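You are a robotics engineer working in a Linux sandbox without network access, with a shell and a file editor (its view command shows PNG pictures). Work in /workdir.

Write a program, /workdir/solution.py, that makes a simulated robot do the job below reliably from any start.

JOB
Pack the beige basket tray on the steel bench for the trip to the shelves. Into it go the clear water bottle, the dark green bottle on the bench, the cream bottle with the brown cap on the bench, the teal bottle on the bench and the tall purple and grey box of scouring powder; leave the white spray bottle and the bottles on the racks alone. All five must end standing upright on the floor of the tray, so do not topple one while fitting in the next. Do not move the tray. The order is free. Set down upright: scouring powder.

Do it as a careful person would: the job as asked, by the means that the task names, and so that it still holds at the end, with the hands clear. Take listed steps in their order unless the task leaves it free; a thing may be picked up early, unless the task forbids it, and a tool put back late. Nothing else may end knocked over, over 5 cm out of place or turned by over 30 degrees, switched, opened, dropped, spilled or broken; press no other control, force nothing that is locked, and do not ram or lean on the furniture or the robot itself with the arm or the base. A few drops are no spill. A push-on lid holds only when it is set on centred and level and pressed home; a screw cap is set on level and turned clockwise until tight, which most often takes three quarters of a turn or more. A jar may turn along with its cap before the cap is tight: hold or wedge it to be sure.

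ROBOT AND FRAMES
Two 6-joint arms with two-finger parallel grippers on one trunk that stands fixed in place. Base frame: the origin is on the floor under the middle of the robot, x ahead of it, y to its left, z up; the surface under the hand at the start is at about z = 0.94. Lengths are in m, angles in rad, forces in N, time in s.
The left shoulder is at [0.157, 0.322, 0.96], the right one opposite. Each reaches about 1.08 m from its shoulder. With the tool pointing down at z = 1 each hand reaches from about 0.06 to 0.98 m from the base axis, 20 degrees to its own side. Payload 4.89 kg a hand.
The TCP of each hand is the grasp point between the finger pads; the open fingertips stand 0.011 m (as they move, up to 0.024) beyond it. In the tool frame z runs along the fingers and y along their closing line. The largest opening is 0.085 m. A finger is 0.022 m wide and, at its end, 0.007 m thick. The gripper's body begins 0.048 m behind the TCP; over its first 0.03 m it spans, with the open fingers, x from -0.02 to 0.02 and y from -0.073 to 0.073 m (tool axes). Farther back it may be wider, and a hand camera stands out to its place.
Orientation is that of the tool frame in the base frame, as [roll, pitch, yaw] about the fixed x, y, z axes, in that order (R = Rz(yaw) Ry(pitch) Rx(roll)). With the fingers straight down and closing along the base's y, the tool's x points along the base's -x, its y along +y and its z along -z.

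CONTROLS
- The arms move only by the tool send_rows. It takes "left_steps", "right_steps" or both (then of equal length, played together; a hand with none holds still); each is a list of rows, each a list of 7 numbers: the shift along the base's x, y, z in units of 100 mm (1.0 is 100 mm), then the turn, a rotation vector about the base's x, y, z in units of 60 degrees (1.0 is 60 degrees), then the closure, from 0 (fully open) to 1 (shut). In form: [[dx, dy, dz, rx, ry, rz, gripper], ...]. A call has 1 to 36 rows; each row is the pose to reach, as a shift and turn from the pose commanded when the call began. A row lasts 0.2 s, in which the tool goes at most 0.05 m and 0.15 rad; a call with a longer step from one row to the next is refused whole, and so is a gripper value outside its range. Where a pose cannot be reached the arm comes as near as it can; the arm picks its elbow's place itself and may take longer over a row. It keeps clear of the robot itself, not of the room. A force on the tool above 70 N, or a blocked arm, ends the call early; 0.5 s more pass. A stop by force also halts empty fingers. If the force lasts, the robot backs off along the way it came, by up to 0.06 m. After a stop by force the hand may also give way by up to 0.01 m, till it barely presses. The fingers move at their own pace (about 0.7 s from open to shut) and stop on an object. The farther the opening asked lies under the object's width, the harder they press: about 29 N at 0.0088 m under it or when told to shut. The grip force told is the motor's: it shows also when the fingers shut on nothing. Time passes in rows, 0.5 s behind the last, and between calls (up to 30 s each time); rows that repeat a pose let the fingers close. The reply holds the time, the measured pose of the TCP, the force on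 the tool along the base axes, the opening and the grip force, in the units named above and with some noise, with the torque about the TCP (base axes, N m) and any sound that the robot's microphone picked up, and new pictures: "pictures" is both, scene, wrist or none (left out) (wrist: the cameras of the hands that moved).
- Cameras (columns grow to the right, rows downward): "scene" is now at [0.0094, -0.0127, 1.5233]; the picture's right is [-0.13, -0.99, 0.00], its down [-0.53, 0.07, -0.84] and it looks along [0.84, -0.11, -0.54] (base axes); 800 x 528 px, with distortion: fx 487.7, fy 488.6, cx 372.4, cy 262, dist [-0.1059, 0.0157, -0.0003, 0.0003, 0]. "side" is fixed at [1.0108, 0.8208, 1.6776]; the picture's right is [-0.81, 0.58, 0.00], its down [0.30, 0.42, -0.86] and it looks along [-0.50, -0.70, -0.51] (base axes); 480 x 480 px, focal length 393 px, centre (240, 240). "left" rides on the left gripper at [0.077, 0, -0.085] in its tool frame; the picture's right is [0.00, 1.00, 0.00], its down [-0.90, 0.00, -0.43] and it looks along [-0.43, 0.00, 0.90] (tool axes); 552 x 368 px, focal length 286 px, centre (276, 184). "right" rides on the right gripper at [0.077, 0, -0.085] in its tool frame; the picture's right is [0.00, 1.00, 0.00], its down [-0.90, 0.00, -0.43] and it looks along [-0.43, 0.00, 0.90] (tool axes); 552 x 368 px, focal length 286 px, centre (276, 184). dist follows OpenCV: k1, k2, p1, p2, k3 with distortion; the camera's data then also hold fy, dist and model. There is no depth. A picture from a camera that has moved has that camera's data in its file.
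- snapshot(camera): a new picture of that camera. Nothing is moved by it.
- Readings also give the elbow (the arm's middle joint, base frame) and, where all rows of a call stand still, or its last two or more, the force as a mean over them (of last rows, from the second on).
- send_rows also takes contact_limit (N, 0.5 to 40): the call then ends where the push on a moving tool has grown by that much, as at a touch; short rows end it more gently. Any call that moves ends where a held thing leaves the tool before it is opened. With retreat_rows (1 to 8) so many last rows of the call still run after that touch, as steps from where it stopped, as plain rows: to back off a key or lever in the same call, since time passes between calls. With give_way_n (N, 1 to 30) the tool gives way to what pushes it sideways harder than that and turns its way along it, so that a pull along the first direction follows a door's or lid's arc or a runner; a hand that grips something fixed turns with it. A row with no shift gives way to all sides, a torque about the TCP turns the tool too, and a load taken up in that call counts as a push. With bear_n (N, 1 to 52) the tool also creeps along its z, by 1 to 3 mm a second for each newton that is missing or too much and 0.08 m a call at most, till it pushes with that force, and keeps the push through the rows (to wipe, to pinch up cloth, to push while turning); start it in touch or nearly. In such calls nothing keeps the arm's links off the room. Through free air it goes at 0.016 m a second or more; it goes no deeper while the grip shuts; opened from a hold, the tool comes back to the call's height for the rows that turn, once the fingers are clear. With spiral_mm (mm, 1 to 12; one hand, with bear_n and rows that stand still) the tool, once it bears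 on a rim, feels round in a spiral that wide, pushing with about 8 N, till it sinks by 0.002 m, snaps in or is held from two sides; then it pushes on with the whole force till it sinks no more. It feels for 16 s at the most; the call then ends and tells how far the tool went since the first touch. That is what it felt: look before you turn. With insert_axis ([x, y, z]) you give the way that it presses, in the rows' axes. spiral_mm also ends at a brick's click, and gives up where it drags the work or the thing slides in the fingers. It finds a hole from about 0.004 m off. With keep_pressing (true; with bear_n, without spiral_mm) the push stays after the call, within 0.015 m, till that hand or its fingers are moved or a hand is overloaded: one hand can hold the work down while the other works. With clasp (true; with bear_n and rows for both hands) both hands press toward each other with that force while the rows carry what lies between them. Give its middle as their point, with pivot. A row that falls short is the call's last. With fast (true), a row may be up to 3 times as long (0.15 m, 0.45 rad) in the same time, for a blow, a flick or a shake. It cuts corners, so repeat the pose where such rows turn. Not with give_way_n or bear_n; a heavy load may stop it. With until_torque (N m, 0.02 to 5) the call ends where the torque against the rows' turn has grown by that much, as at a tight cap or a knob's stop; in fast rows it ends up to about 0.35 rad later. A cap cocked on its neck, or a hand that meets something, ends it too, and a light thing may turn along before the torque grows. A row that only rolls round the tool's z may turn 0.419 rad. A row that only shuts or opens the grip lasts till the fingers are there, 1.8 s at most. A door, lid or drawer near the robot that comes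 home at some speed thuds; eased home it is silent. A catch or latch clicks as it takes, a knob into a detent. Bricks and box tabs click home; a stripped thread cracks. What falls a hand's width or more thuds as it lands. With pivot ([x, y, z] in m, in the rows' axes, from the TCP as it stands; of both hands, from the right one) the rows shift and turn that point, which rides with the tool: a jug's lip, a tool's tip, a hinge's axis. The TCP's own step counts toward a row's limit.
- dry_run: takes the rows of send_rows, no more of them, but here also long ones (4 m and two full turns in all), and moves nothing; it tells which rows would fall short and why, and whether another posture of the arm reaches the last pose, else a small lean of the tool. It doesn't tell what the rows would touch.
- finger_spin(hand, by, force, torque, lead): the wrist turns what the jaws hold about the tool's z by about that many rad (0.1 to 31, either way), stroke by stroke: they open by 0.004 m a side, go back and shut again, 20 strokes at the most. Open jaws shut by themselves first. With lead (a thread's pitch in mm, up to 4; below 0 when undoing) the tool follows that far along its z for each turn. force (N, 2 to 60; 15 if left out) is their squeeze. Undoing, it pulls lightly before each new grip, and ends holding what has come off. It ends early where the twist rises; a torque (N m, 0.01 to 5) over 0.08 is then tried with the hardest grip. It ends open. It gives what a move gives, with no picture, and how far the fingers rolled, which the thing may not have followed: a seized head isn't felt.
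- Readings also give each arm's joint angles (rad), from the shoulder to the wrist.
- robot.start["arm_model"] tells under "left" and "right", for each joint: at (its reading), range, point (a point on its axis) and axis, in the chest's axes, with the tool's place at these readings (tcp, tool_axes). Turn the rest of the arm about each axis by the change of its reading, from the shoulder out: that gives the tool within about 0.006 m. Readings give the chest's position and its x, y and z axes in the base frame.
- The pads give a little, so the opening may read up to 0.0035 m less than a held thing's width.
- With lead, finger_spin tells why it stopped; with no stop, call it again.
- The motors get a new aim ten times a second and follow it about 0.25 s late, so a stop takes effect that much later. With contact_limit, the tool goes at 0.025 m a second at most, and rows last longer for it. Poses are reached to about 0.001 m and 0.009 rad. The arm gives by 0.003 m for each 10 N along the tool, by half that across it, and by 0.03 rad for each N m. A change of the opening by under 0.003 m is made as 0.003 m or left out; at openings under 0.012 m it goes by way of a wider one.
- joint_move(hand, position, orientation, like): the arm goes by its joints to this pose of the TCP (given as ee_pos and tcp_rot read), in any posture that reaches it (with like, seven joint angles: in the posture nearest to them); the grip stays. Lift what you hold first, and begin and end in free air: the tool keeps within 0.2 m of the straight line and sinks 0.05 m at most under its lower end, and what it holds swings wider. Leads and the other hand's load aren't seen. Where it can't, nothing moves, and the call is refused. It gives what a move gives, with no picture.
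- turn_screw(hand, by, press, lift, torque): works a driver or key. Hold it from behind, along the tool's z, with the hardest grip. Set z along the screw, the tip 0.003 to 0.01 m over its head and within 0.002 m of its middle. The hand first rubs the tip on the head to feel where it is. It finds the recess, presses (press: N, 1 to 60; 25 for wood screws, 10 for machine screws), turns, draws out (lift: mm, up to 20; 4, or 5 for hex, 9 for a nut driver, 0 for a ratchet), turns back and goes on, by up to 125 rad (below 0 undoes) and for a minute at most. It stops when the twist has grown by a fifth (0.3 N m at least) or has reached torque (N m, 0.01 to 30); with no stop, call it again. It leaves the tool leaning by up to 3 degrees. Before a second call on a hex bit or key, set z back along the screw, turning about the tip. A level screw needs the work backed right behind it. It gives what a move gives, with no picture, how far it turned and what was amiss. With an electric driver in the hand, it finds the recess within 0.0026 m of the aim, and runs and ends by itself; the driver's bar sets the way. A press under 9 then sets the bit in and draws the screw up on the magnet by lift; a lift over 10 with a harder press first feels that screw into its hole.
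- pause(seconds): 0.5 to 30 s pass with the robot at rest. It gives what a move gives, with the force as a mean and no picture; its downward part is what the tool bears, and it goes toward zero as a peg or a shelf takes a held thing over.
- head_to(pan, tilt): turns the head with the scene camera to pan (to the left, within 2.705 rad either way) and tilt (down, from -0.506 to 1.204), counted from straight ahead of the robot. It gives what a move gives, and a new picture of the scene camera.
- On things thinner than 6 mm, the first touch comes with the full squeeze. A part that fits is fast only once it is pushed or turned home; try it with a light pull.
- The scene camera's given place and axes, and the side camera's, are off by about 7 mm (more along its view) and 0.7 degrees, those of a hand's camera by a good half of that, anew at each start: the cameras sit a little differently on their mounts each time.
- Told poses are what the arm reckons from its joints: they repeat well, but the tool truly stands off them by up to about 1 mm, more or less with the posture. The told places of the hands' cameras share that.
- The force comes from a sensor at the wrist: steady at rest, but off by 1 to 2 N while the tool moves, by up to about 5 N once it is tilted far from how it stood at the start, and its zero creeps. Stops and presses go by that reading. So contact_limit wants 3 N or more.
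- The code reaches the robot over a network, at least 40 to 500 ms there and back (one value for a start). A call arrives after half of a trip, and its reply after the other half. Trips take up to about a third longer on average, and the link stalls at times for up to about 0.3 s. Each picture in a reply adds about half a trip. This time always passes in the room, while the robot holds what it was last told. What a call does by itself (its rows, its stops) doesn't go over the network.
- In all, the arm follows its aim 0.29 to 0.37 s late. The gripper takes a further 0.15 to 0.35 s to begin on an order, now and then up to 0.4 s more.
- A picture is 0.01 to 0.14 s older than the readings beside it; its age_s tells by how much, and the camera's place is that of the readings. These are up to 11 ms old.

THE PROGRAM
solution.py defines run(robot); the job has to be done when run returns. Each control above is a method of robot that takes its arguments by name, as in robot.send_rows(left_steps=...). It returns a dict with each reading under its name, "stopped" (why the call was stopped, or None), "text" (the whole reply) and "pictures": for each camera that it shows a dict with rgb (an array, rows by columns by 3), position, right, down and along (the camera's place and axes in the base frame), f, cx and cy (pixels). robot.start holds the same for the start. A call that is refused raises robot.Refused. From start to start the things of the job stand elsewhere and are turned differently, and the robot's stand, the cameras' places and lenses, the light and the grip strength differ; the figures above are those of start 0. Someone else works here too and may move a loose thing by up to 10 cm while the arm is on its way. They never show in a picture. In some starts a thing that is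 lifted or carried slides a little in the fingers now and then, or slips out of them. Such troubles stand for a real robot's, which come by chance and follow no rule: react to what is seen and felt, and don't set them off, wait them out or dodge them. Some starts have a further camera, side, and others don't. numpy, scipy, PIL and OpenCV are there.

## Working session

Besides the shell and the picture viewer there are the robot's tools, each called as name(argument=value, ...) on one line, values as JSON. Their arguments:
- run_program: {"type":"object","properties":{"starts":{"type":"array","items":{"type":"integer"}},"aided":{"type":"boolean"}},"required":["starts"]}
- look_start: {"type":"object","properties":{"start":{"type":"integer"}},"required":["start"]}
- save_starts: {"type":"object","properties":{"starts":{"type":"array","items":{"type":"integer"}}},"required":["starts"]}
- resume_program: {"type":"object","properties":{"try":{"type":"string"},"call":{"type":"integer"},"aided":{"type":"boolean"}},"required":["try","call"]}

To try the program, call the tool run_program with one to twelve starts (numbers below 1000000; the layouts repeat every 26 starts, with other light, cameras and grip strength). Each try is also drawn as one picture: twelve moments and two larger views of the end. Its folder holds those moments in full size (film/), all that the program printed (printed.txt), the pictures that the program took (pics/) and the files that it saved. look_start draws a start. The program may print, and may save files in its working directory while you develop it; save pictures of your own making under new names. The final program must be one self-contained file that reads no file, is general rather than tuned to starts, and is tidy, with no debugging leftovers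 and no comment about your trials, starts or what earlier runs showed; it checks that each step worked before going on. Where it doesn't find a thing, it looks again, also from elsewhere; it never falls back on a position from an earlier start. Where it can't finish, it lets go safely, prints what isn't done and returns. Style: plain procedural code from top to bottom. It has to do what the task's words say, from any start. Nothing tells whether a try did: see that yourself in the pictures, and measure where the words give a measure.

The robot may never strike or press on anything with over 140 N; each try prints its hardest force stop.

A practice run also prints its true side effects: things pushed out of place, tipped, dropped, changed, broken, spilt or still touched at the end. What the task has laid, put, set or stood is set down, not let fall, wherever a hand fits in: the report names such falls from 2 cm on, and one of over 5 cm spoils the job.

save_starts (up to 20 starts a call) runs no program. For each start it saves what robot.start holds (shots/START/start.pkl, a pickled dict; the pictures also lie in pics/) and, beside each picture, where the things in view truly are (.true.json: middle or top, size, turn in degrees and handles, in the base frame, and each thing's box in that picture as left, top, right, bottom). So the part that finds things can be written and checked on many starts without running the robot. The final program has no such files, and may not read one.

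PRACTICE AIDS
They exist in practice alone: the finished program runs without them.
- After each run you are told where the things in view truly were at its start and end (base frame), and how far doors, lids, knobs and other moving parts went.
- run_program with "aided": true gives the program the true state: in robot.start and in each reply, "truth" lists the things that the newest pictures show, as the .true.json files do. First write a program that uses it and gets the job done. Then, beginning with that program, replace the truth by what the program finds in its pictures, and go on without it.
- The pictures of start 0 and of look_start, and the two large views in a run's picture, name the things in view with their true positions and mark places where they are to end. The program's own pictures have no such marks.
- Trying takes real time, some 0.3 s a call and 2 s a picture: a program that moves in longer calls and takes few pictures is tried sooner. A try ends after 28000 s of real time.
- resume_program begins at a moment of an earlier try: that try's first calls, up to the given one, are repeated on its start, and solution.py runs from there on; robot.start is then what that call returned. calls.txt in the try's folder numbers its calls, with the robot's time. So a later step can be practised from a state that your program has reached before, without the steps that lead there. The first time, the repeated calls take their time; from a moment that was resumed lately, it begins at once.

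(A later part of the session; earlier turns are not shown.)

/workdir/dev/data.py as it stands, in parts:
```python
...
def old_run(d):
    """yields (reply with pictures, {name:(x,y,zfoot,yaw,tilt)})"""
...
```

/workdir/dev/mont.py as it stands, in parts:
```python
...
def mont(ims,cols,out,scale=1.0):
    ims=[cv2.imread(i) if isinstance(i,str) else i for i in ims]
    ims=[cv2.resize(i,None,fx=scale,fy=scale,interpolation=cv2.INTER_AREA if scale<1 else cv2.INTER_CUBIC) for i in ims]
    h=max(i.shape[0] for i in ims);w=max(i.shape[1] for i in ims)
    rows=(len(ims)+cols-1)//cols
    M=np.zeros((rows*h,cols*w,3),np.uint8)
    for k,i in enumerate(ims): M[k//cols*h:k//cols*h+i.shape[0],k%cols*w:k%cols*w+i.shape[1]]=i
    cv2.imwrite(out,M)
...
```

View /workdir/dev/m.png

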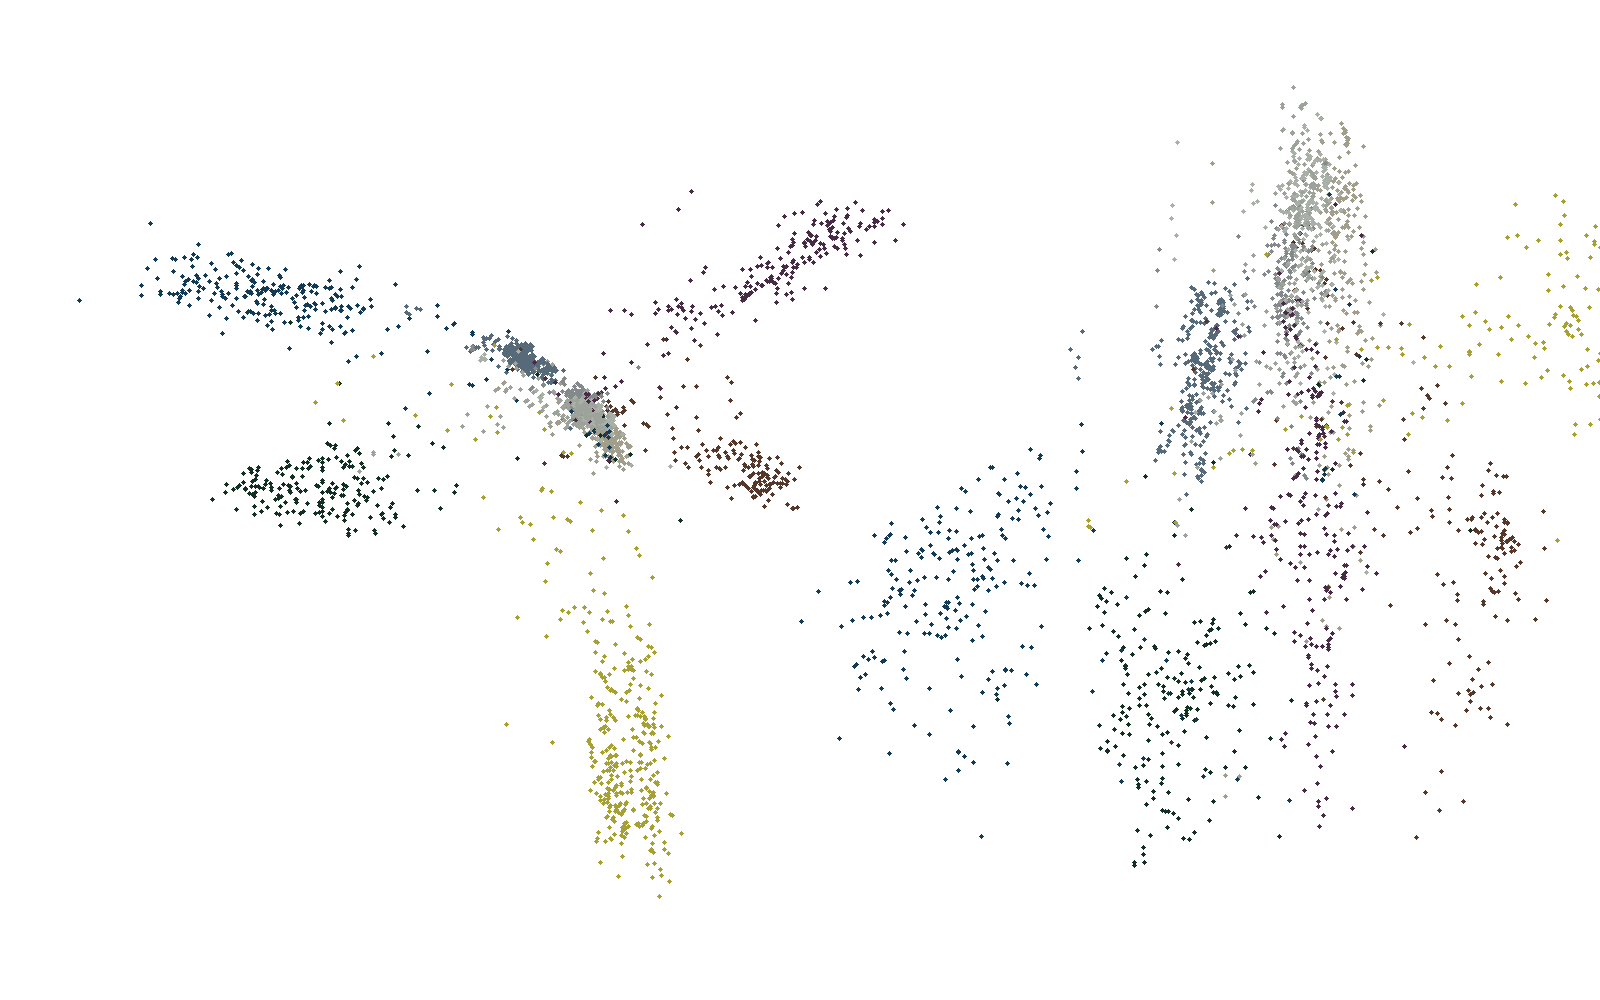

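```bash
cd /workdir; ls; ls dev runs; cat dev/kin.py; cat dev/util.py; cat dev/data.py; cat dev/shape.py
```

```text
dev
pics
runs
shots
solution.py
start0
dev:
colours.pkl
colours.py
colours2.py
data.py
dry.npy
dry.py
explore1.py
explore2.py
explore3.py
explore4.py
explore5.py
kin.py
lst.py
m.png
m2.png
mont.py
prof.py
prof2.py
shape.py
trayview.py
util.py

runs:
003_start1
003_start12
003_start5
004_start1
004_start2
004_start7
005_start10
005_start11
005_start13
005_start14
005_start15
005_start16
005_start3
005_start33
005_start4
005_start59
005_start8
005_start9
006_start0
007_start59
007_start7
007_start8
007_start9
import numpy as np, pickle
from scipy.spatial.transform import Rotation as Rot
UP=np.array([0,0,1.0])
SIDE={'left':-1.0,'right':1.0}
BASE=np.array([0.06,-0.42,0.96]); L1,L2,D4,D5,D6=0.425,0.392,0.134,0.1,0.242
def tool_axes(az,tilt):
    az,tilt=np.broadcast_arrays(az,tilt)
    c,s,ct,st=np.cos(az),np.sin(az),np.cos(tilt),np.sin(tilt)
    x=np.stack([-ct*c,-ct*s,-st],-1);y=np.stack([-s,c,0*c],-1);z=np.stack([st*c,st*s,-ct],-1)
    return np.stack([x,y,z],-1)
def ik(hand,p,R):
    m=np.array([1,SIDE[hand],1])
    p=np.asarray(p)*m-BASE; x=R[...,0]*m; z=R[...,2]*m
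    p5=p-D6*z
    rho=np.hypot(p5[...,0],p5[...,1])
    q1=np.arctan2(p5[...,1],p5[...,0])-np.arcsin(np.clip(D4/rho,-1,1))
    u=np.stack([np.cos(q1),np.sin(q1),0*q1],-1);n=np.stack([-np.sin(q1),np.cos(q1),0*q1],-1)
    q5=np.arccos(np.clip((z*n).sum(-1),-1,1))
    phi=np.arctan2(-(z*u).sum(-1),-z[...,2])
    w=np.cos(phi)[...,None]*u-np.sin(phi)[...,None]*UP
    p4=p5-D5*w
    r,h=(p4*u).sum(-1),p4[...,2]
    d=np.hypot(r,h)
    q3=np.arccos(np.clip((d*d-L1*L1-L2*L2)/(2*L1*L2),-1,1))
    q2=np.arctan2(r,h)-np.arctan2(L2*np.sin(q3),L1+L2*np.cos(q3))
    q4=q2+q3-phi
    q6=np.arctan2((np.cross(-w,x)*z).sum(-1),(-w*x).sum(-1))
    return np.stack([q1,q2,q3,q4,q5,q6],-1),d
if __name__=='__main__':
    for s in range(4):
        st=pickle.load(open(f'shots/{s}/start.pkl','rb'))
        for h in SIDE:
            q,d=ik(h,st[h+'_ee_pos'],Rot.from_euler('xyz',st[h+'_tcp_rot']).as_matrix())
            print(np.round(q,3),st[h+'_joint angles'])
import json,cv2,numpy as np,glob,os
def loadpic(f):
    c=json.load(open(f.replace('.png','.json')))
    c={k:(np.array(v) if isinstance(v,list) else v) for k,v in c.items()}
    c['rgb']=cv2.imread(f)[...,::-1].copy()
    return c
def proj(c,P):
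    d=np.asarray(P)-c['position']; z=d@c['along']; x=d@c['right']/z; y=d@c['down']/z
    if 'dist' in c:
        k1,k2,p1,p2,k3=c['dist']; r=x*x+y*y; g=1+k1*r+k2*r*r+k3*r**3
        x,y=x*g+2*p1*x*y+p2*(r+2*x*x),y*g+p1*(r+2*y*y)+2*p2*x*y
    return np.stack([c['cx']+c['f']*x,c['cy']+c.get('fy',c['f'])*y],-1)
def truth(s):
    T={}
    for k in (s%26,s%26+26):
        for f in glob.glob(f'/workdir/shots/{k}/pics/*.true.json'):
            for t in json.load(open(f))['things']:
                n={'scouring powder box':'box','tile cleaner bottle':'cream','toilet cleaner bottle':'teal','floor cleaner bottle':'green','water bottle':'water','basket tray':'tray','beige tray':'tray'}.get(t['name'])
                if n: T[n]=np.array([*(t.get('centre') or t['top'])[:2],np.radians(t['yaw'])])
    return T
import pickle,glob,json,os,numpy as np,cv2
from util import loadpic,truth
NAMES={'scouring powder box':'box','tile cleaner bottle':'cream','toilet cleaner bottle':'teal','floor cleaner bottle':'green','water bottle':'water','beige tray':'tray'}
def old_run(d):
    """yields (reply with pictures, {name:(x,y,zfoot,yaw,tilt)})"""
    files={}
    for f in glob.glob(d+'/pics/*.json'):
        if 'true' in f: continue
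        c=json.load(open(f));files[(f.split('_')[-1][:-5],round(c['age_s'],3),*np.round(c['position'],4))]=f.replace('.json','.png')
    for r in pickle.load(open(d+'/data.pkl','rb')):
        for cam,p in r['pictures'].items():
            f=files[(cam,round(p['age_s'],3),*np.round(p['position'],4))]
            p['file']=f
        T={n:(*(t.get('centre') or t['top'])[:2],t.get('foot_top_z',[0.94])[0],np.radians(t['yaw']),t.get('tilt',0)) for n,t in r['known'].items()}
        yield r,T
def rgb(p):
    if 'rgb' not in p: p=dict(p,rgb=cv2.imread(p['file'])[...,::-1].copy())
    return p
import numpy as np
CAP=[(206,16,16),(225,16,16)]
SHAPES={
 'box':(60,[(0,37.5,37.5),(200,37.5,37.5)]),
 'cream':(2.8,[(0,47,23),(8,53,25.5),(32,55.5,27),(97,41.5,25),(155,50,26.5),(176,42,24),(195,18,16),(200,14,13),(206,12.5,12.5)]+CAP),
 'teal':(2.8,[(0,39,20.5),(6,42,22),(50,47,24.5),(90,49.5,25.5),(130,48.5,25),(153,43.5,23),(168,34,20.5),(183,23.5,17),(198,14.5,13.5),(206,12.5,12.5)]+CAP),
 'green':(4.5,[(0,41,21),(6,43.5,23),(168,43.5,23),(185,39,22),(194,22,16),(199,14,13.5),(206,13,13)]+CAP),
 'water':(2,[(0,26,26),(10,32,32),(133,32,32),(183,15.5,15.5),(186,13,13),(197,13,13),(197,15.5,15.5),(216,15.5,15.5)]),
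 'tray':(9,[(0,160,129),(60,177,147)])}
def material(n,p):
    x,y,z=np.abs(p.T)
    lab=(x<32.5)&(z>18)&(z<134)
    if n=='box': return np.where((z>166)|(z<16),'purple','card')
    if n=='water': return np.where(z>=197,'yellow',np.where((z>62)&(z<112),'wlabel','clear'))
    if n=='tray': return np.where(z>1,'wall','beige')
    return np.where(z>=206,{'cream':'brown','teal':'yellow','green':'white'}[n],np.where(lab,n+'label',n))
def surface(n,count):
    e,prof=SHAPES[n];prof=np.array(prof,float)
    prof=np.vstack([[0,.01,.01],prof]+([] if n=='tray' else [[prof[-1,0],.01,.01]]))
    s=np.r_[0,np.cumsum(np.linalg.norm(np.diff(prof[:,:2],axis=0),axis=1))]
    t=np.linspace(0,s[-1],260)
    z,a,b=[np.interp(t,s,c)[:,None] for c in prof.T]
    w=np.linspace(0,2*np.pi,241);c,sn=np.cos(w),np.sin(w)
    ee=np.where((z>196)&(n!='box'),2,e)
    r=(np.abs(c)**ee+np.abs(sn)**ee)**(-1/ee)
    G=np.stack([a*r*c,b*r*sn,z+0*r],-1)
    P=((G[1:,1:]+G[:-1,:-1])/2).reshape(-1,3)
    N=np.cross(G[:-1,1:]-G[1:,:-1],G[1:,1:]-G[:-1,:-1]).reshape(-1,3)/2
    A=np.linalg.norm(N,axis=1)
    k=np.searchsorted(np.cumsum(A)/A.sum(),(np.arange(count)+.5)/count)
    N=N[k]/A[k,None]
    if n=='tray': N=np.where(P[k,2:]<1,-N,N)
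    return P[k]/1000,N,material(n,P[k])
```

```bash
cd /workdir; cat dev/explore5.py; cat dev/mont.py; cat dev/colours2.py
```

```text
import json
cmd={}
NAMES={'scouring powder box':'box','tile cleaner bottle':'cream','toilet cleaner bottle':'teal','floor cleaner bottle':'green','water bottle':'water','beige tray':'tray'}
T={};TT={};LOG=[];DATA=[]
def log(*a): LOG.append(' '.join(map(str,a)))
def note(r):
    for t in r.get('truth') or []:
        if t['name'] in NAMES:
            T[NAMES[t['name']]]=np.array([*(t.get('centre') or t['top'])[:2],np.radians(t['yaw'])]);TT[NAMES[t['name']]]=t
    if r['pictures']: DATA.append({**{k:v for k,v in r.items() if k!='pictures'},'pictures':{c:{k:v for k,v in p.items() if k!='rgb'} for c,p in r['pictures'].items()},'known':dict(TT)})
def wrap(a,per=2*np.pi): return (a+per/2)%per-per/2
def rows_for(h,w,g,n,hold):
    w0=cmd[h][0];R0=tool_axes(*w0[3:]);rows=[]
    for k in list(range(1,n+1))+[n]*hold:
        v=w0+(w-w0)*k/n
        rows.append([*map(float,(v-w0)[:3]*10),*map(float,Rot.from_matrix(tool_axes(*v[3:])@R0.T).as_rotvec()/(np.pi/3)),g])
    return rows
def move(robot,h,w,g=None,step=0.045,hold=0,**kw):
    w=np.array(w,float); w0,g0=cmd[h]; g=g0 if g is None else g
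    n=max(1,int(np.ceil(max(np.linalg.norm((w-w0)[:3])/step,np.linalg.norm((w-w0)[3:])/0.12))))
    r=robot.send_rows(**{h+'_steps':rows_for(h,w,g,n,hold)},**kw); note(r)
    cmd[h]=[w,g]
    if r['stopped'] or np.linalg.norm(r[h+'_ee_pos']-w[:3])>0.008:
        log('   stopped',n,r['stopped'],np.round(r[h+'_ee_pos']-w[:3],4),r['text'].split('time:')[0]); R=Rot.from_euler('xyz',r[h+'_tcp_rot']).as_matrix()
        az=np.arctan2(-R[0,1],R[1,1]);cmd[h]=[np.array([*r[h+'_ee_pos'],az,np.arctan2(-R[2,0],-R[2,2])]),g]
    return r
def show(tag,r,h,n):
    t=TT[n];log(f"  {tag} {n} t={r['time']} w={r[h+'_width']} d={np.round((np.array(t['centre'])-r[h+'_ee_pos'])*1000)} c={t['centre']} z={t['foot_top_z'][0]} yaw={t['yaw']} tilt={t['tilt']}")
def run(robot):
    try: run2(robot)
    finally:
        open('log.txt','w').write('\n'.join(LOG)+'\n'); pickle.dump(DATA,open('data.pkl','wb'))
def run2(robot):
    note(robot.start); park={}
    for h in SIDE:
        cmd[h]=[np.array([*robot.start[h+'_ee_pos'],0,0]),0.0]
        move(robot,h,cmd[h][0]*[1,1,0,0,0]+[0,0,1.33,0,0])
        park[h]=np.array([0.40,-SIDE[h]*0.50,1.42,SIDE[h]*0.7,0.12])
        move(robot,h,park[h],pictures='wrist')
    note(robot.head_to(pan=0,tilt=0.68))
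    slots={'cream':(1,-1),'teal':(1,1),'green':(-1,1),'box':(-1,-1),'water':(0,0)}
    for n in ['cream','teal','box','green','water']:
      for attempt in range(3):
        c=T[n].copy(); h='left' if c[1]>0.05 else 'right'
        if TT[n]['tilt']>10: log('LYING',n,TT[n]); break
        rad=np.arctan2(c[1]+0.42*SIDE[h],c[0]-0.06); az=rad;tilt=0.95 if n=='cream' else 0.75
        if n=='box': az=rad+wrap(c[2]-rad,np.pi/2)
        deep=n!='box'
        if n in('cream','teal','green'):
            az=rad+wrap(c[2]-rad,np.pi)
            if ik(h,[c[0],c[1],1.22],tool_axes(az,0.9))[1]>0.8: az=rad;deep=False
        for tilt in (0,0.3,0.5,0.7,0.9):
            if ik(h,[c[0],c[1],1.23],tool_axes(az,tilt))[1]<0.79: break
        tilt=max(tilt,0.4);log(n,'deep',deep,tilt)
        z=tool_axes(az,tilt)[:,2]
        def aim(c):
            if n=='box': return np.array([c[0],c[1],1.14])-0.0375*np.array([1,1,0])*z/np.sin(tilt)+0.043*z-tool_axes(az,tilt)[:,0]*0+np.array([1,1,0])*0 if 0 else np.array([c[0],c[1],1.14-(0.043-0.0275*np.sin(tilt))/np.cos(tilt)])-0.01*np.array([1,1,0])*z/np.sin(tilt)
            if deep: return np.array([c[0],c[1],(1.156 if n=='water' else 1.165)-(0.043-0.016*np.sin(tilt))/np.cos(tilt)])
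            return np.array([c[0],c[1],1.147 if n=='water' else 1.156])-0.0095*z
        p=aim(c)
        r=move(robot,h,[*(p-0.07*z+[0,0,0.04]),az,tilt],0.0,pictures='wrist')
        if np.abs(T[n]-c).max()>0.003:
            log(n,'MOVED',np.round(T[n]-c,3))
            if n=='box': az=rad+wrap(T[n][2]-rad,np.pi/2);z=tool_axes(az,tilt)[:,2]
            c=T[n].copy();p=aim(c)
            r=move(robot,h,[*(p-0.07*z+[0,0,0.04]),az,tilt],0.0,pictures='wrist')
        r=move(robot,h,[*p,az,tilt],step=0.02,pictures='wrist')
        if np.abs(T[n]-c).max()>0.003:
            log(n,'MOVED LATE',np.round(T[n]-c,3)); move(robot,h,[*(p-0.07*z+[0,0,0.04]),az,tilt]); continue
        r=move(robot,h,[*p,az,tilt],1.0,hold=2,pictures='wrist');show('shut',r,h,n)
        r=move(robot,h,[*(p+[0,0,0.10]),az,tilt],step=0.02,pictures='wrist');stage='lift';show(stage,r,h,n)
        ok=lambda r: r[h+'_width']>0.025 and not r['stopped']
        if ok(r):
            r=move(robot,h,[*(p+[0,0,0.24]-0.12*z*[1,1,0]),az,tilt],step=0.025,pictures='wrist');stage='high';show(stage,r,h,n)
        if ok(r):
            t=T['tray'];a=wrap(t[2],np.pi);s=np.array(slots[n])*[0.082,0.062]
            q=t[:2]+[s[0]*np.cos(a)-s[1]*np.sin(a),s[0]*np.sin(a)+s[1]*np.cos(a)]
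            az2=np.arctan2(q[1]+0.42*SIDE[h],q[0]-0.06)
            az2+=np.clip(wrap(a-(T[n][2]+az2-az),np.pi/2 if n=='box' else np.pi),-0.6,0.6)*(n!='water')
            z=tool_axes(az2,tilt)[:,2];p=aim(q)
            r=move(robot,h,[*(p+[0,0,0.24]),az2,tilt],step=0.025,pictures='wrist');stage='over';show(stage,r,h,n)
        if ok(r):
            r=move(robot,h,[*(p+[0,0,0.035]),az2,tilt],step=0.025,pictures='wrist');stage='low';show('low',r,h,n)
        good=ok(r)
        if good:
            r=move(robot,h,[*(p+[0,0,-0.003]),az2,tilt],step=0.004,contact_limit=4)
        else: log('SLIP',n,stage,r['time'])
        r=move(robot,h,cmd[h][0],0.0 if n=='box' else 0.15,hold=1)
        w=cmd[h][0]
        r=move(robot,h,[*(w[:3]-0.05*z+[0,0,0.05]),*w[3:]],step=0.02)
        r=move(robot,h,park[h],pictures='both' if n=='water' or not good else 'scene');show('free',r,h,n)
        if good: break
import sys,cv2,numpy as np
def mont(ims,cols,out,scale=1.0):
    ims=[cv2.imread(i) if isinstance(i,str) else i for i in ims]
    ims=[cv2.resize(i,None,fx=scale,fy=scale,interpolation=cv2.INTER_AREA if scale<1 else cv2.INTER_CUBIC) for i in ims]
    h=max(i.shape[0] for i in ims);w=max(i.shape[1] for i in ims)
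    rows=(len(ims)+cols-1)//cols
    M=np.zeros((rows*h,cols*w,3),np.uint8)
    for k,i in enumerate(ims): M[k//cols*h:k//cols*h+i.shape[0],k%cols*w:k%cols*w+i.shape[1]]=i
    cv2.imwrite(out,M)
if __name__=='__main__':
    mont(sys.argv[4:],int(sys.argv[2]),sys.argv[1],float(sys.argv[3]))
import pickle,numpy as np,cv2
S=pickle.load(open('dev/colours.pkl','rb'))
mats=sorted({s[3] for s in S})
im=np.full((1000,1600,3),255,'u1')
def feat(c):
    l=np.log(c+10.0);return l[...,0]-l[...,1],l[...,2]-l[...,1],l.mean(-1)
for m in mats:
    med=np.array([np.median(s[4],0) for s in S if s[3]==m]);f=np.array(feat(med))
    print(f'{m:11s}{len(med):4d}',np.median(med,0),*[np.round(np.percentile(x,[2,15,50,85,98]),2) for x in f])
    if 'label' in m or m in('clear','wall'): continue
    col=np.median(med,0)[::-1]*1.1
    for a,b,l in f.T:
        cv2.circle(im,(int(600+a*400),int(400-b*330)),2,col.tolist(),-1)
        cv2.circle(im,(int(1300+(a-b)*300),int(1900-l*330)),2,col.tolist(),-1)
cv2.imwrite('dev/m.png',im)
```

View /workdir/start0/pics/000_scene.png

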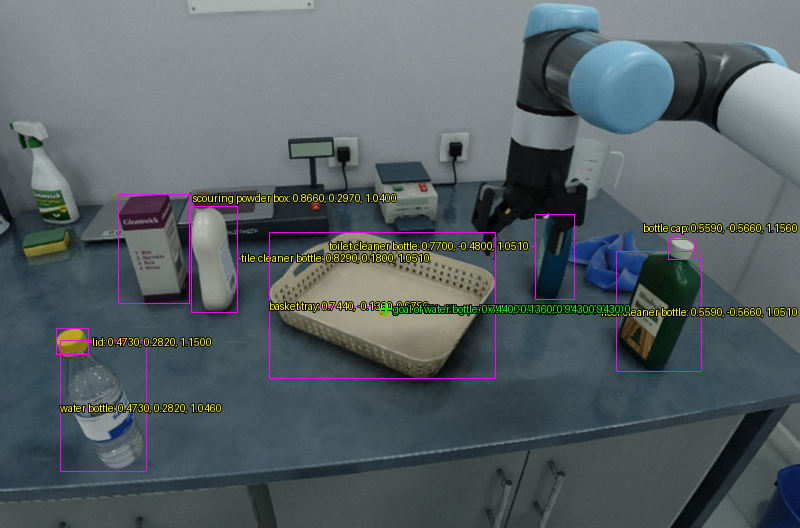

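```bash
cd /workdir; ls runs/007_start7 runs/007_start7/pics | head -60; python3 - <<'E'
import sys; sys.path.insert(0,'dev')
from data import *
from mont import mont
import glob
ims=[]
for d in sorted(glob.glob('runs/007_*'))[:2]+sorted(glob.glob('runs/005_*'))[:2]:
    got={}
    for r,T in old_run(d):
        for c,p in r['pictures'].items():
            if r['time']>0 and c not in got: got[c]=p['file']
        if len(got)==3: break
    ims+=[cv2.resize(cv2.imread(got[c]),(552,368)) for c in ('left','scene','right')]
mont(ims,3,'dev/m.png',1.0)
E
```

```text
runs/007_start7:
calls.txt
data.pkl
film
film.png
log.txt
pics
printed.txt
solution.py

runs/007_start7/pics:
000_left.json
000_left.png
000_right.json
000_right.png
000_scene.json
000_scene.png
000_side.json
000_side.png
002_left.json
002_left.png
005_right.json
005_right.png
006_scene.json
006_scene.png
007_right.json
007_right.png
009_right.json
009_right.png
010_right.json
010_right.png
012_right.json
012_right.png
013_right.json
013_right.png
014_right.json
014_right.png
016_right.json
016_right.png
021_scene.json
021_scene.png
022_right.json
022_right.png
023_right.json
023_right.png
025_right.json
025_right.png
026_right.json
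026_right.png
028_right.json
028_right.png
029_right.json
029_right.png
031_right.json
031_right.png
036_scene.json
036_scene.png
037_left.json
037_left.png
038_left.json
```

View /workdir/dev/m.png

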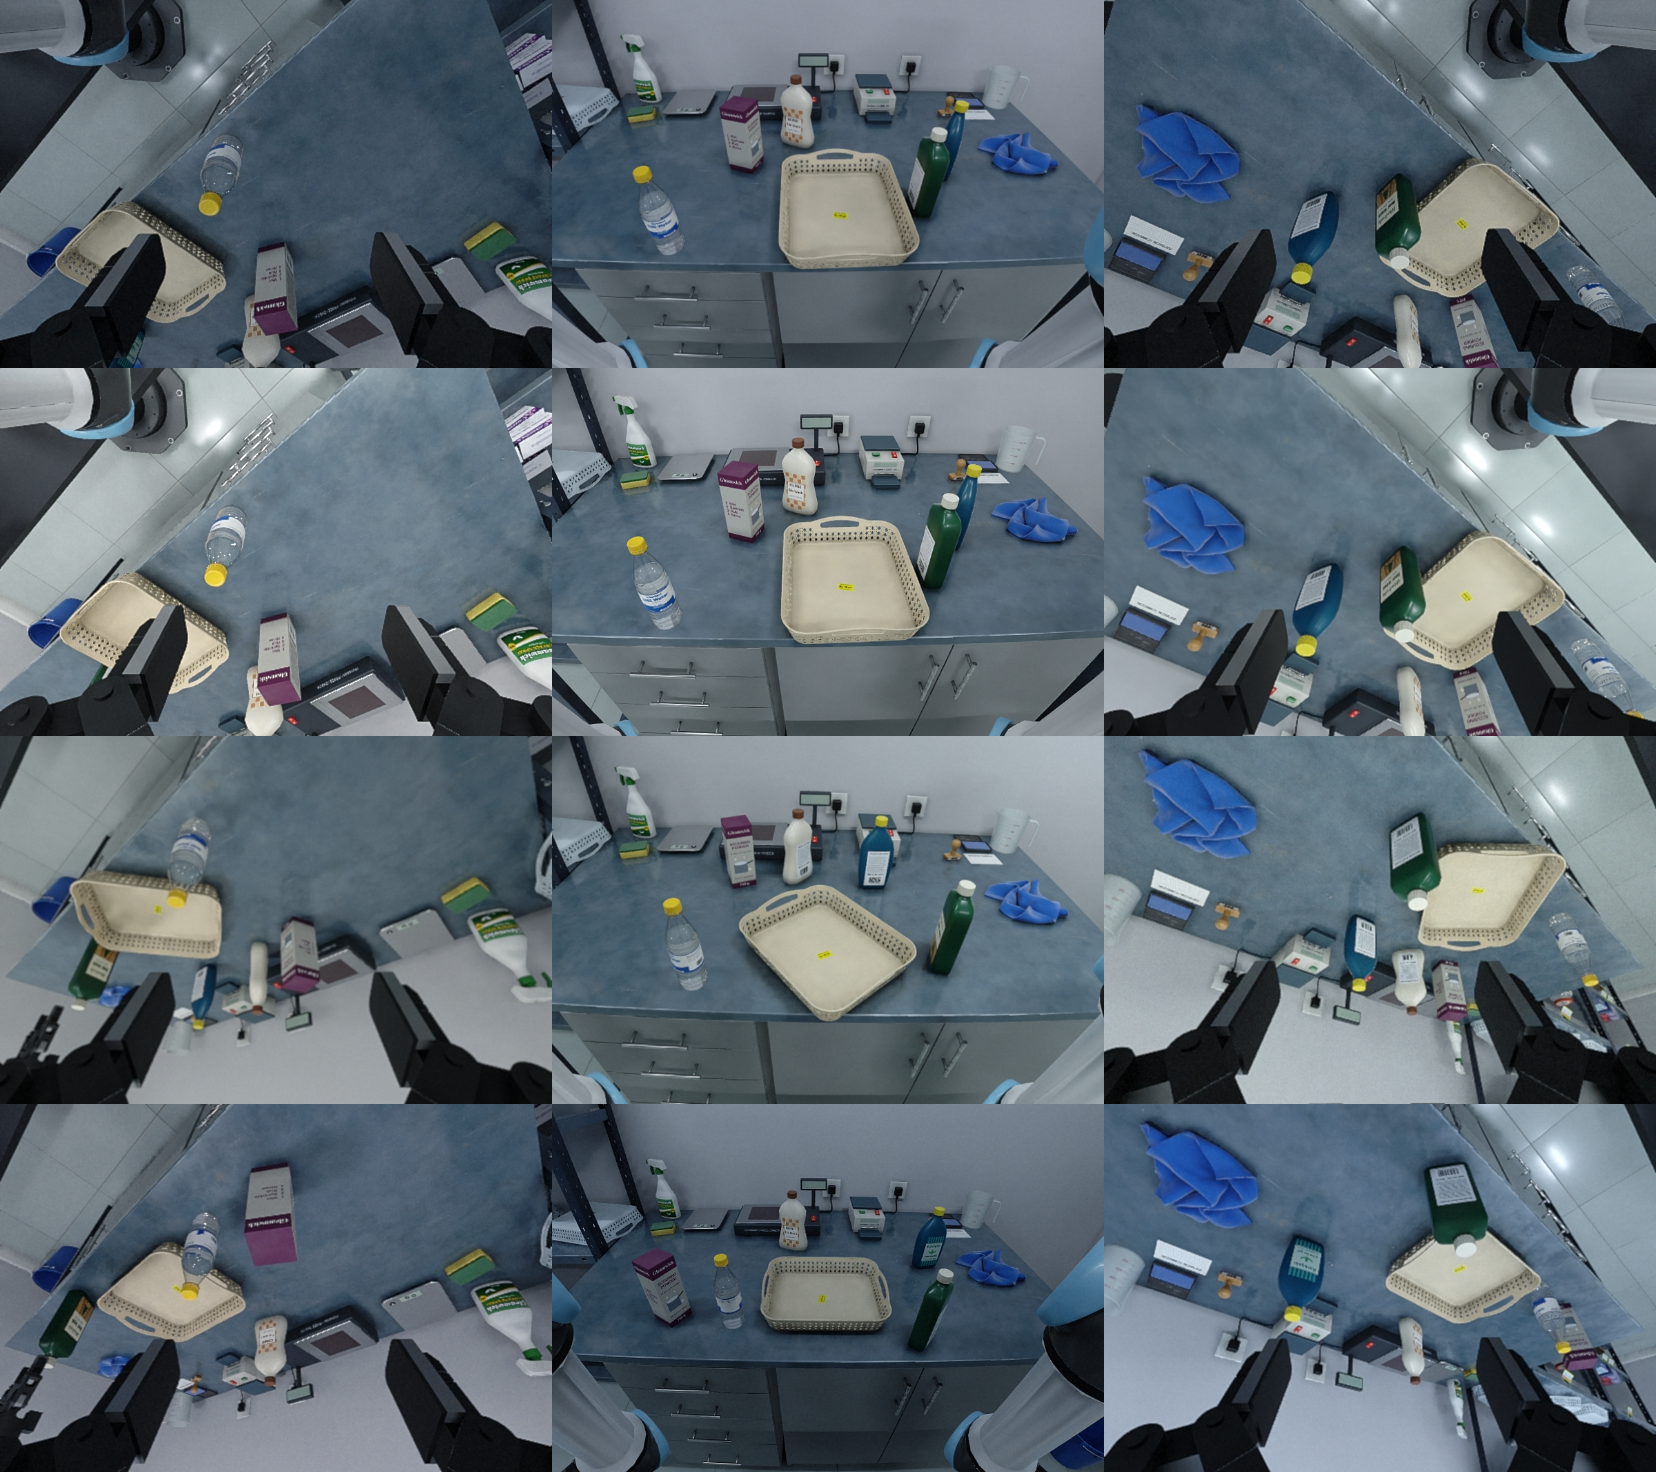

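```bash
cd /workdir; cat runs/007_start7/printed.txt | head -20; grep -h -B3 -A1 SLIP runs/007_*/log.txt | cut -c1-190 | head -70; cat dev/colours.py
```

```text
  shut cream t=21.1 w=0.0495 d=[  0.   1. -65.] c=[0.897, 0.034, 1.051] z=0.94 yaw=-116.0 tilt=0
   stopped 6 stopped in row 6 (right hand): the held thing left the tool; the commanded pose is now the measured one [-0.0001 -0.0001 -0.0161] 
  lift cream t=23.0 w=0.0272 d=[   0.    0. -149.] c=[0.897, 0.034, 1.051] z=0.94 yaw=-116.0 tilt=0
SLIP cream lift 23.0
  free cream t=31.4 w=0.0727 d=[ 497.  534. -369.] c=[0.897, 0.034, 1.051] z=0.94 yaw=-116.0 tilt=0
--
  shut cream t=41.9 w=0.0495 d=[  0.   1. -65.] c=[0.897, 0.034, 1.051] z=0.94 yaw=-116.0 tilt=0
   stopped 6 stopped in row 5 (right hand): the held thing left the tool; the commanded pose is now the measured one [ 0.0006 -0.0005 -0.0337] 
  lift cream t=43.6 w=0.0315 d=[   0.    2. -131.] c=[0.898, 0.036, 1.051] z=0.94 yaw=-116.0 tilt=0
SLIP cream lift 43.6
  free cream t=52.6 w=0.0725 d=[ 498.  537. -369.] c=[0.898, 0.037, 1.051] z=0.94 yaw=-116.0 tilt=0
--
  shut box t=122.5 w=0.0853 d=[ 11.  -4. -68.] c=[0.78, 0.183, 1.04] z=0.94 yaw=-21.0 tilt=0
   stopped 6 stopped in row 3 (left hand): the held thing left the tool; the commanded pose is now the measured one [ 0.0003  0.0008 -0.0608] 
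  lift box t=124.0 w=0.0747 d=[  10.   -4. -104.] c=[0.781, 0.183, 1.04] z=0.94 yaw=-21.0 tilt=0
SLIP box lift 124.0
  free box t=132.1 w=0.0853 d=[ 381. -316. -380.] c=[0.781, 0.183, 1.04] z=0.94 yaw=-21.0 tilt=0
--
  shut box t=140.8 w=0.0848 d=[ 10.  -4. -68.] c=[0.781, 0.183, 1.04] z=0.94 yaw=-21.0 tilt=0
   stopped 6 stopped in row 3 (left hand): the held thing left the tool; the commanded pose is now the measured one [-0.0003 -0.0011 -0.0586] 
  lift box t=142.3 w=0.0747 d=[   9.   -4. -105.] c=[0.78, 0.182, 1.041] z=0.941 yaw=-21.0 tilt=0
SLIP box lift 142.3
  free box t=149.4 w=0.0853 d=[ 380. -317. -380.] c=[0.78, 0.182, 1.04] z=0.94 yaw=-21.0 tilt=0
--
  shut box t=158.2 w=0.0848 d=[ 11.  -5. -68.] c=[0.78, 0.182, 1.04] z=0.94 yaw=-21.0 tilt=0
   stopped 6 stopped in row 3 (left hand): the held thing left the tool; the commanded pose is now the measured one [-0.0006  0.0011 -0.061 ] 
  lift box t=159.7 w=0.0747 d=[  10.   -5. -104.] c=[0.78, 0.182, 1.04] z=0.94 yaw=-21.0 tilt=0
SLIP box lift 159.7
  free box t=167.6 w=0.0853 d=[ 379. -316. -379.] c=[0.779, 0.183, 1.04] z=0.94 yaw=-21.0 tilt=0
--
  shut water t=204.1 w=0.0465 d=[ -0.  -0. -70.] c=[0.47, 0.315, 1.047] z=0.94 yaw=-69.0 tilt=0
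   stopped 6 stopped in row 4 (left hand): the held thing left the tool; the commanded pose is now the measured one [ 0.0001 -0.0011 -0.0539] 
  lift water t=206.1 w=0.0312 d=[  -2.    1. -114.] c=[0.468, 0.316, 1.048] z=0.941 yaw=-67.0 tilt=0
SLIP water lift 206.1
  free water t=212.7 w=0.072 d=[  69. -184. -375.] c=[0.469, 0.316, 1.046] z=0.94 yaw=-67.0 tilt=0
--
  shut water t=220.0 w=0.0445 d=[  1.  -1. -72.] c=[0.469, 0.315, 1.047] z=0.94 yaw=-66.0 tilt=0
   stopped 6 stopped in row 3 (left hand): the held thing left the tool; the commanded pose is now the measured one [-0.0004  0.0002 -0.0534] 
  lift water t=221.8 w=0.0307 d=[  -1.   -0. -106.] c=[0.468, 0.316, 1.057] z=0.951 yaw=-62.0 tilt=0
SLIP water lift 221.8
  free water t=227.9 w=0.072 d=[  68. -184. -374.] c=[0.467, 0.315, 1.046] z=0.94 yaw=-62.0 tilt=0
--
  shut water t=235.8 w=0.0452 d=[  0.  -0. -70.] c=[0.467, 0.315, 1.047] z=0.94 yaw=-62.0 tilt=0
   stopped 6 stopped in row 4 (left hand): the held thing left the tool; the commanded pose is now the measured one [ 0.0001  0.0004 -0.0503] 
  lift water t=237.4 w=0.0307 d=[  -2.   -1. -102.] c=[0.465, 0.314, 1.064] z=0.957 yaw=-60.0 tilt=1
SLIP water lift 237.4
  free water t=243.2 w=0.0727 d=[  63. -190. -374.] c=[0.463, 0.31, 1.046] z=0.94 yaw=-61.0 tilt=0
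--
  shut green t=107.2 w=0.0448 d=[  1.   0. -74.] c=[0.595, -0.286, 1.051] z=0.94 yaw=1.0 tilt=0
   stopped 6 stopped in row 5 (right hand): the held thing left the tool; the commanded pose is now the measured one [-0.0006  0.0003 -0.0323] 
  lift green t=109.2 w=0.032 d=[   1.    1. -124.] c=[0.595, -0.285, 1.069] z=0.958 yaw=1.0 tilt=0
SLIP green lift 109.2
  free green t=115.4 w=0.073 d=[ 195.  228. -414.] c=[0.594, -0.271, 1.006] z=0.938 yaw=2.0 tilt=65
--
  shut box t=70.1 w=0.0852 d=[ 10.  -2. -68.] c=[0.531, 0.333, 1.04] z=0.94 yaw=-9.0 tilt=0
   stopped 6 stopped in row 3 (left hand): the held thing left the tool; the commanded pose is now the measured one [ 0.0002  0.0005 -0.0639] 
  lift box t=71.9 w=0.0748 d=[ 11.  -2. -97.] c=[0.532, 0.333, 1.044] z=0.943 yaw=-9.0 tilt=1
SLIP box lift 71.9
  free box t=77.5 w=0.0852 d=[ 131. -167. -383.] c=[0.53, 0.333, 1.04] z=0.94 yaw=-9.0 tilt=0
--
  shut box t=69.7 w=0.0845 d=[ 11.   4. -69.] c=[0.727, 0.283, 1.04] z=0.94 yaw=-157.0 tilt=0
   stopped 6 stopped in row 3 (left hand): the held thing left the tool; the commanded pose is now the measured one [-0.0003  0.001  -0.0691] 
  lift box t=71.0 w=0.0748 d=[  8.   4. -96.] c=[0.726, 0.284, 1.04] z=0.94 yaw=-157.0 tilt=0
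SLIP box lift 71.0
  free box t=78.0 w=0.0853 d=[ 326. -215. -379.] c=[0.726, 0.284, 1.04] z=0.94 yaw=-157.0 tilt=0
--
  shut box t=85.3 w=0.0848 d=[ 10.   4. -68.] c=[0.726, 0.284, 1.04] z=0.94 yaw=-157.0 tilt=0
   stopped 6 stopped in row 3 (left hand): the held thing left the tool; the commanded pose is now the measured one [-0.0006 -0.0005 -0.0625] 
  lift box t=86.3 w=0.0753 d=[  11.    4. -102.] c=[0.727, 0.284, 1.04] z=0.94 yaw=-158.0 tilt=0
SLIP box lift 86.3
import sys;sys.path.insert(0,'dev')
from data import *; from util import proj; from shape import *
from scipy.spatial.transform import Rotation as Rot
M={n:surface(n,6000) for n in SHAPES}
rng=np.random.default_rng(0)
S=[]
for d in sorted(glob.glob('runs/00[57]_start*')):
    for r,T in old_run(d):
        for cam,p in r['pictures'].items():
            if cam=='side' or r['time']==0: continue
            p=rgb(p);im=p['rgb'];H,W=im.shape[:2]
            depth=np.full((H,W),9.0,'f4');lab=np.full((H,W),'',dtype='U12');items=[]
            for n,t in T.items():
                if t[4]>3: continue
                P,N,m=M[n];R=Rot.from_euler('z',t[3]).as_matrix();P=P@R.T+t[:3];N=N@R.T
                v=p['position']-P;dist=np.linalg.norm(v,axis=1);z=-v@p['along']
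                uv=proj(p,P)
                ok=(z>0.04)&(z/dist>0.6)&(uv[:,0]>2)&(uv[:,0]<W-2)&(uv[:,1]>2)&(uv[:,1]<H-2)
                if ok.sum()<20: continue
                hull=cv2.convexHull(uv[ok].astype('i4'));mask=np.zeros((H,W),'u1');cv2.fillConvexPoly(mask,hull,1)
                items.append((9 if n=='tray' else np.median(dist),n,mask,uv,ok&((N*v).sum(1)/dist>0.55),m))
            occ=np.zeros((H,W),'u1')
            if cam!='scene': occ[230:,:195]=1;occ[230:,360:]=1
            if cam!='scene' and r[cam+'_width']<0.08: continue
            for _,n,mask,uv,ok,m in sorted(items,key=lambda i:i[0]):
                u,v=uv[ok].astype(int).T;good=occ[v,u]==0
                for mat in set(m):
                    k=good&(m[ok]==mat)
                    if k.sum()>25:
                        j=rng.choice(k.sum(),40)
                        S.append((d,p['file'],cam,mat,im[v[k][j],u[k][j]]))
                occ|=cv2.dilate(mask,np.ones((13,13),'u1'))
            B=np.c_[rng.uniform(.42,.95,400),rng.uniform(-.5,.6,400),np.full(400,.94)]
            v=B-p['position'];uv=proj(p,B);ok=(v@p['along']/np.linalg.norm(v,axis=1)>0.6)&(uv[:,0]>2)&(uv[:,0]<W-2)&(uv[:,1]>2)&(uv[:,1]<H-2)
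            u,v=uv[ok].astype(int).T;k=occ[v,u]==0
            if k.sum()>10:
                j=rng.choice(k.sum(),40);S.append((d,p['file'],cam,'bench',im[v[k][j],u[k][j]]))
pickle.dump(S,open('dev/colours.pkl','wb'))
import matplotlib
```

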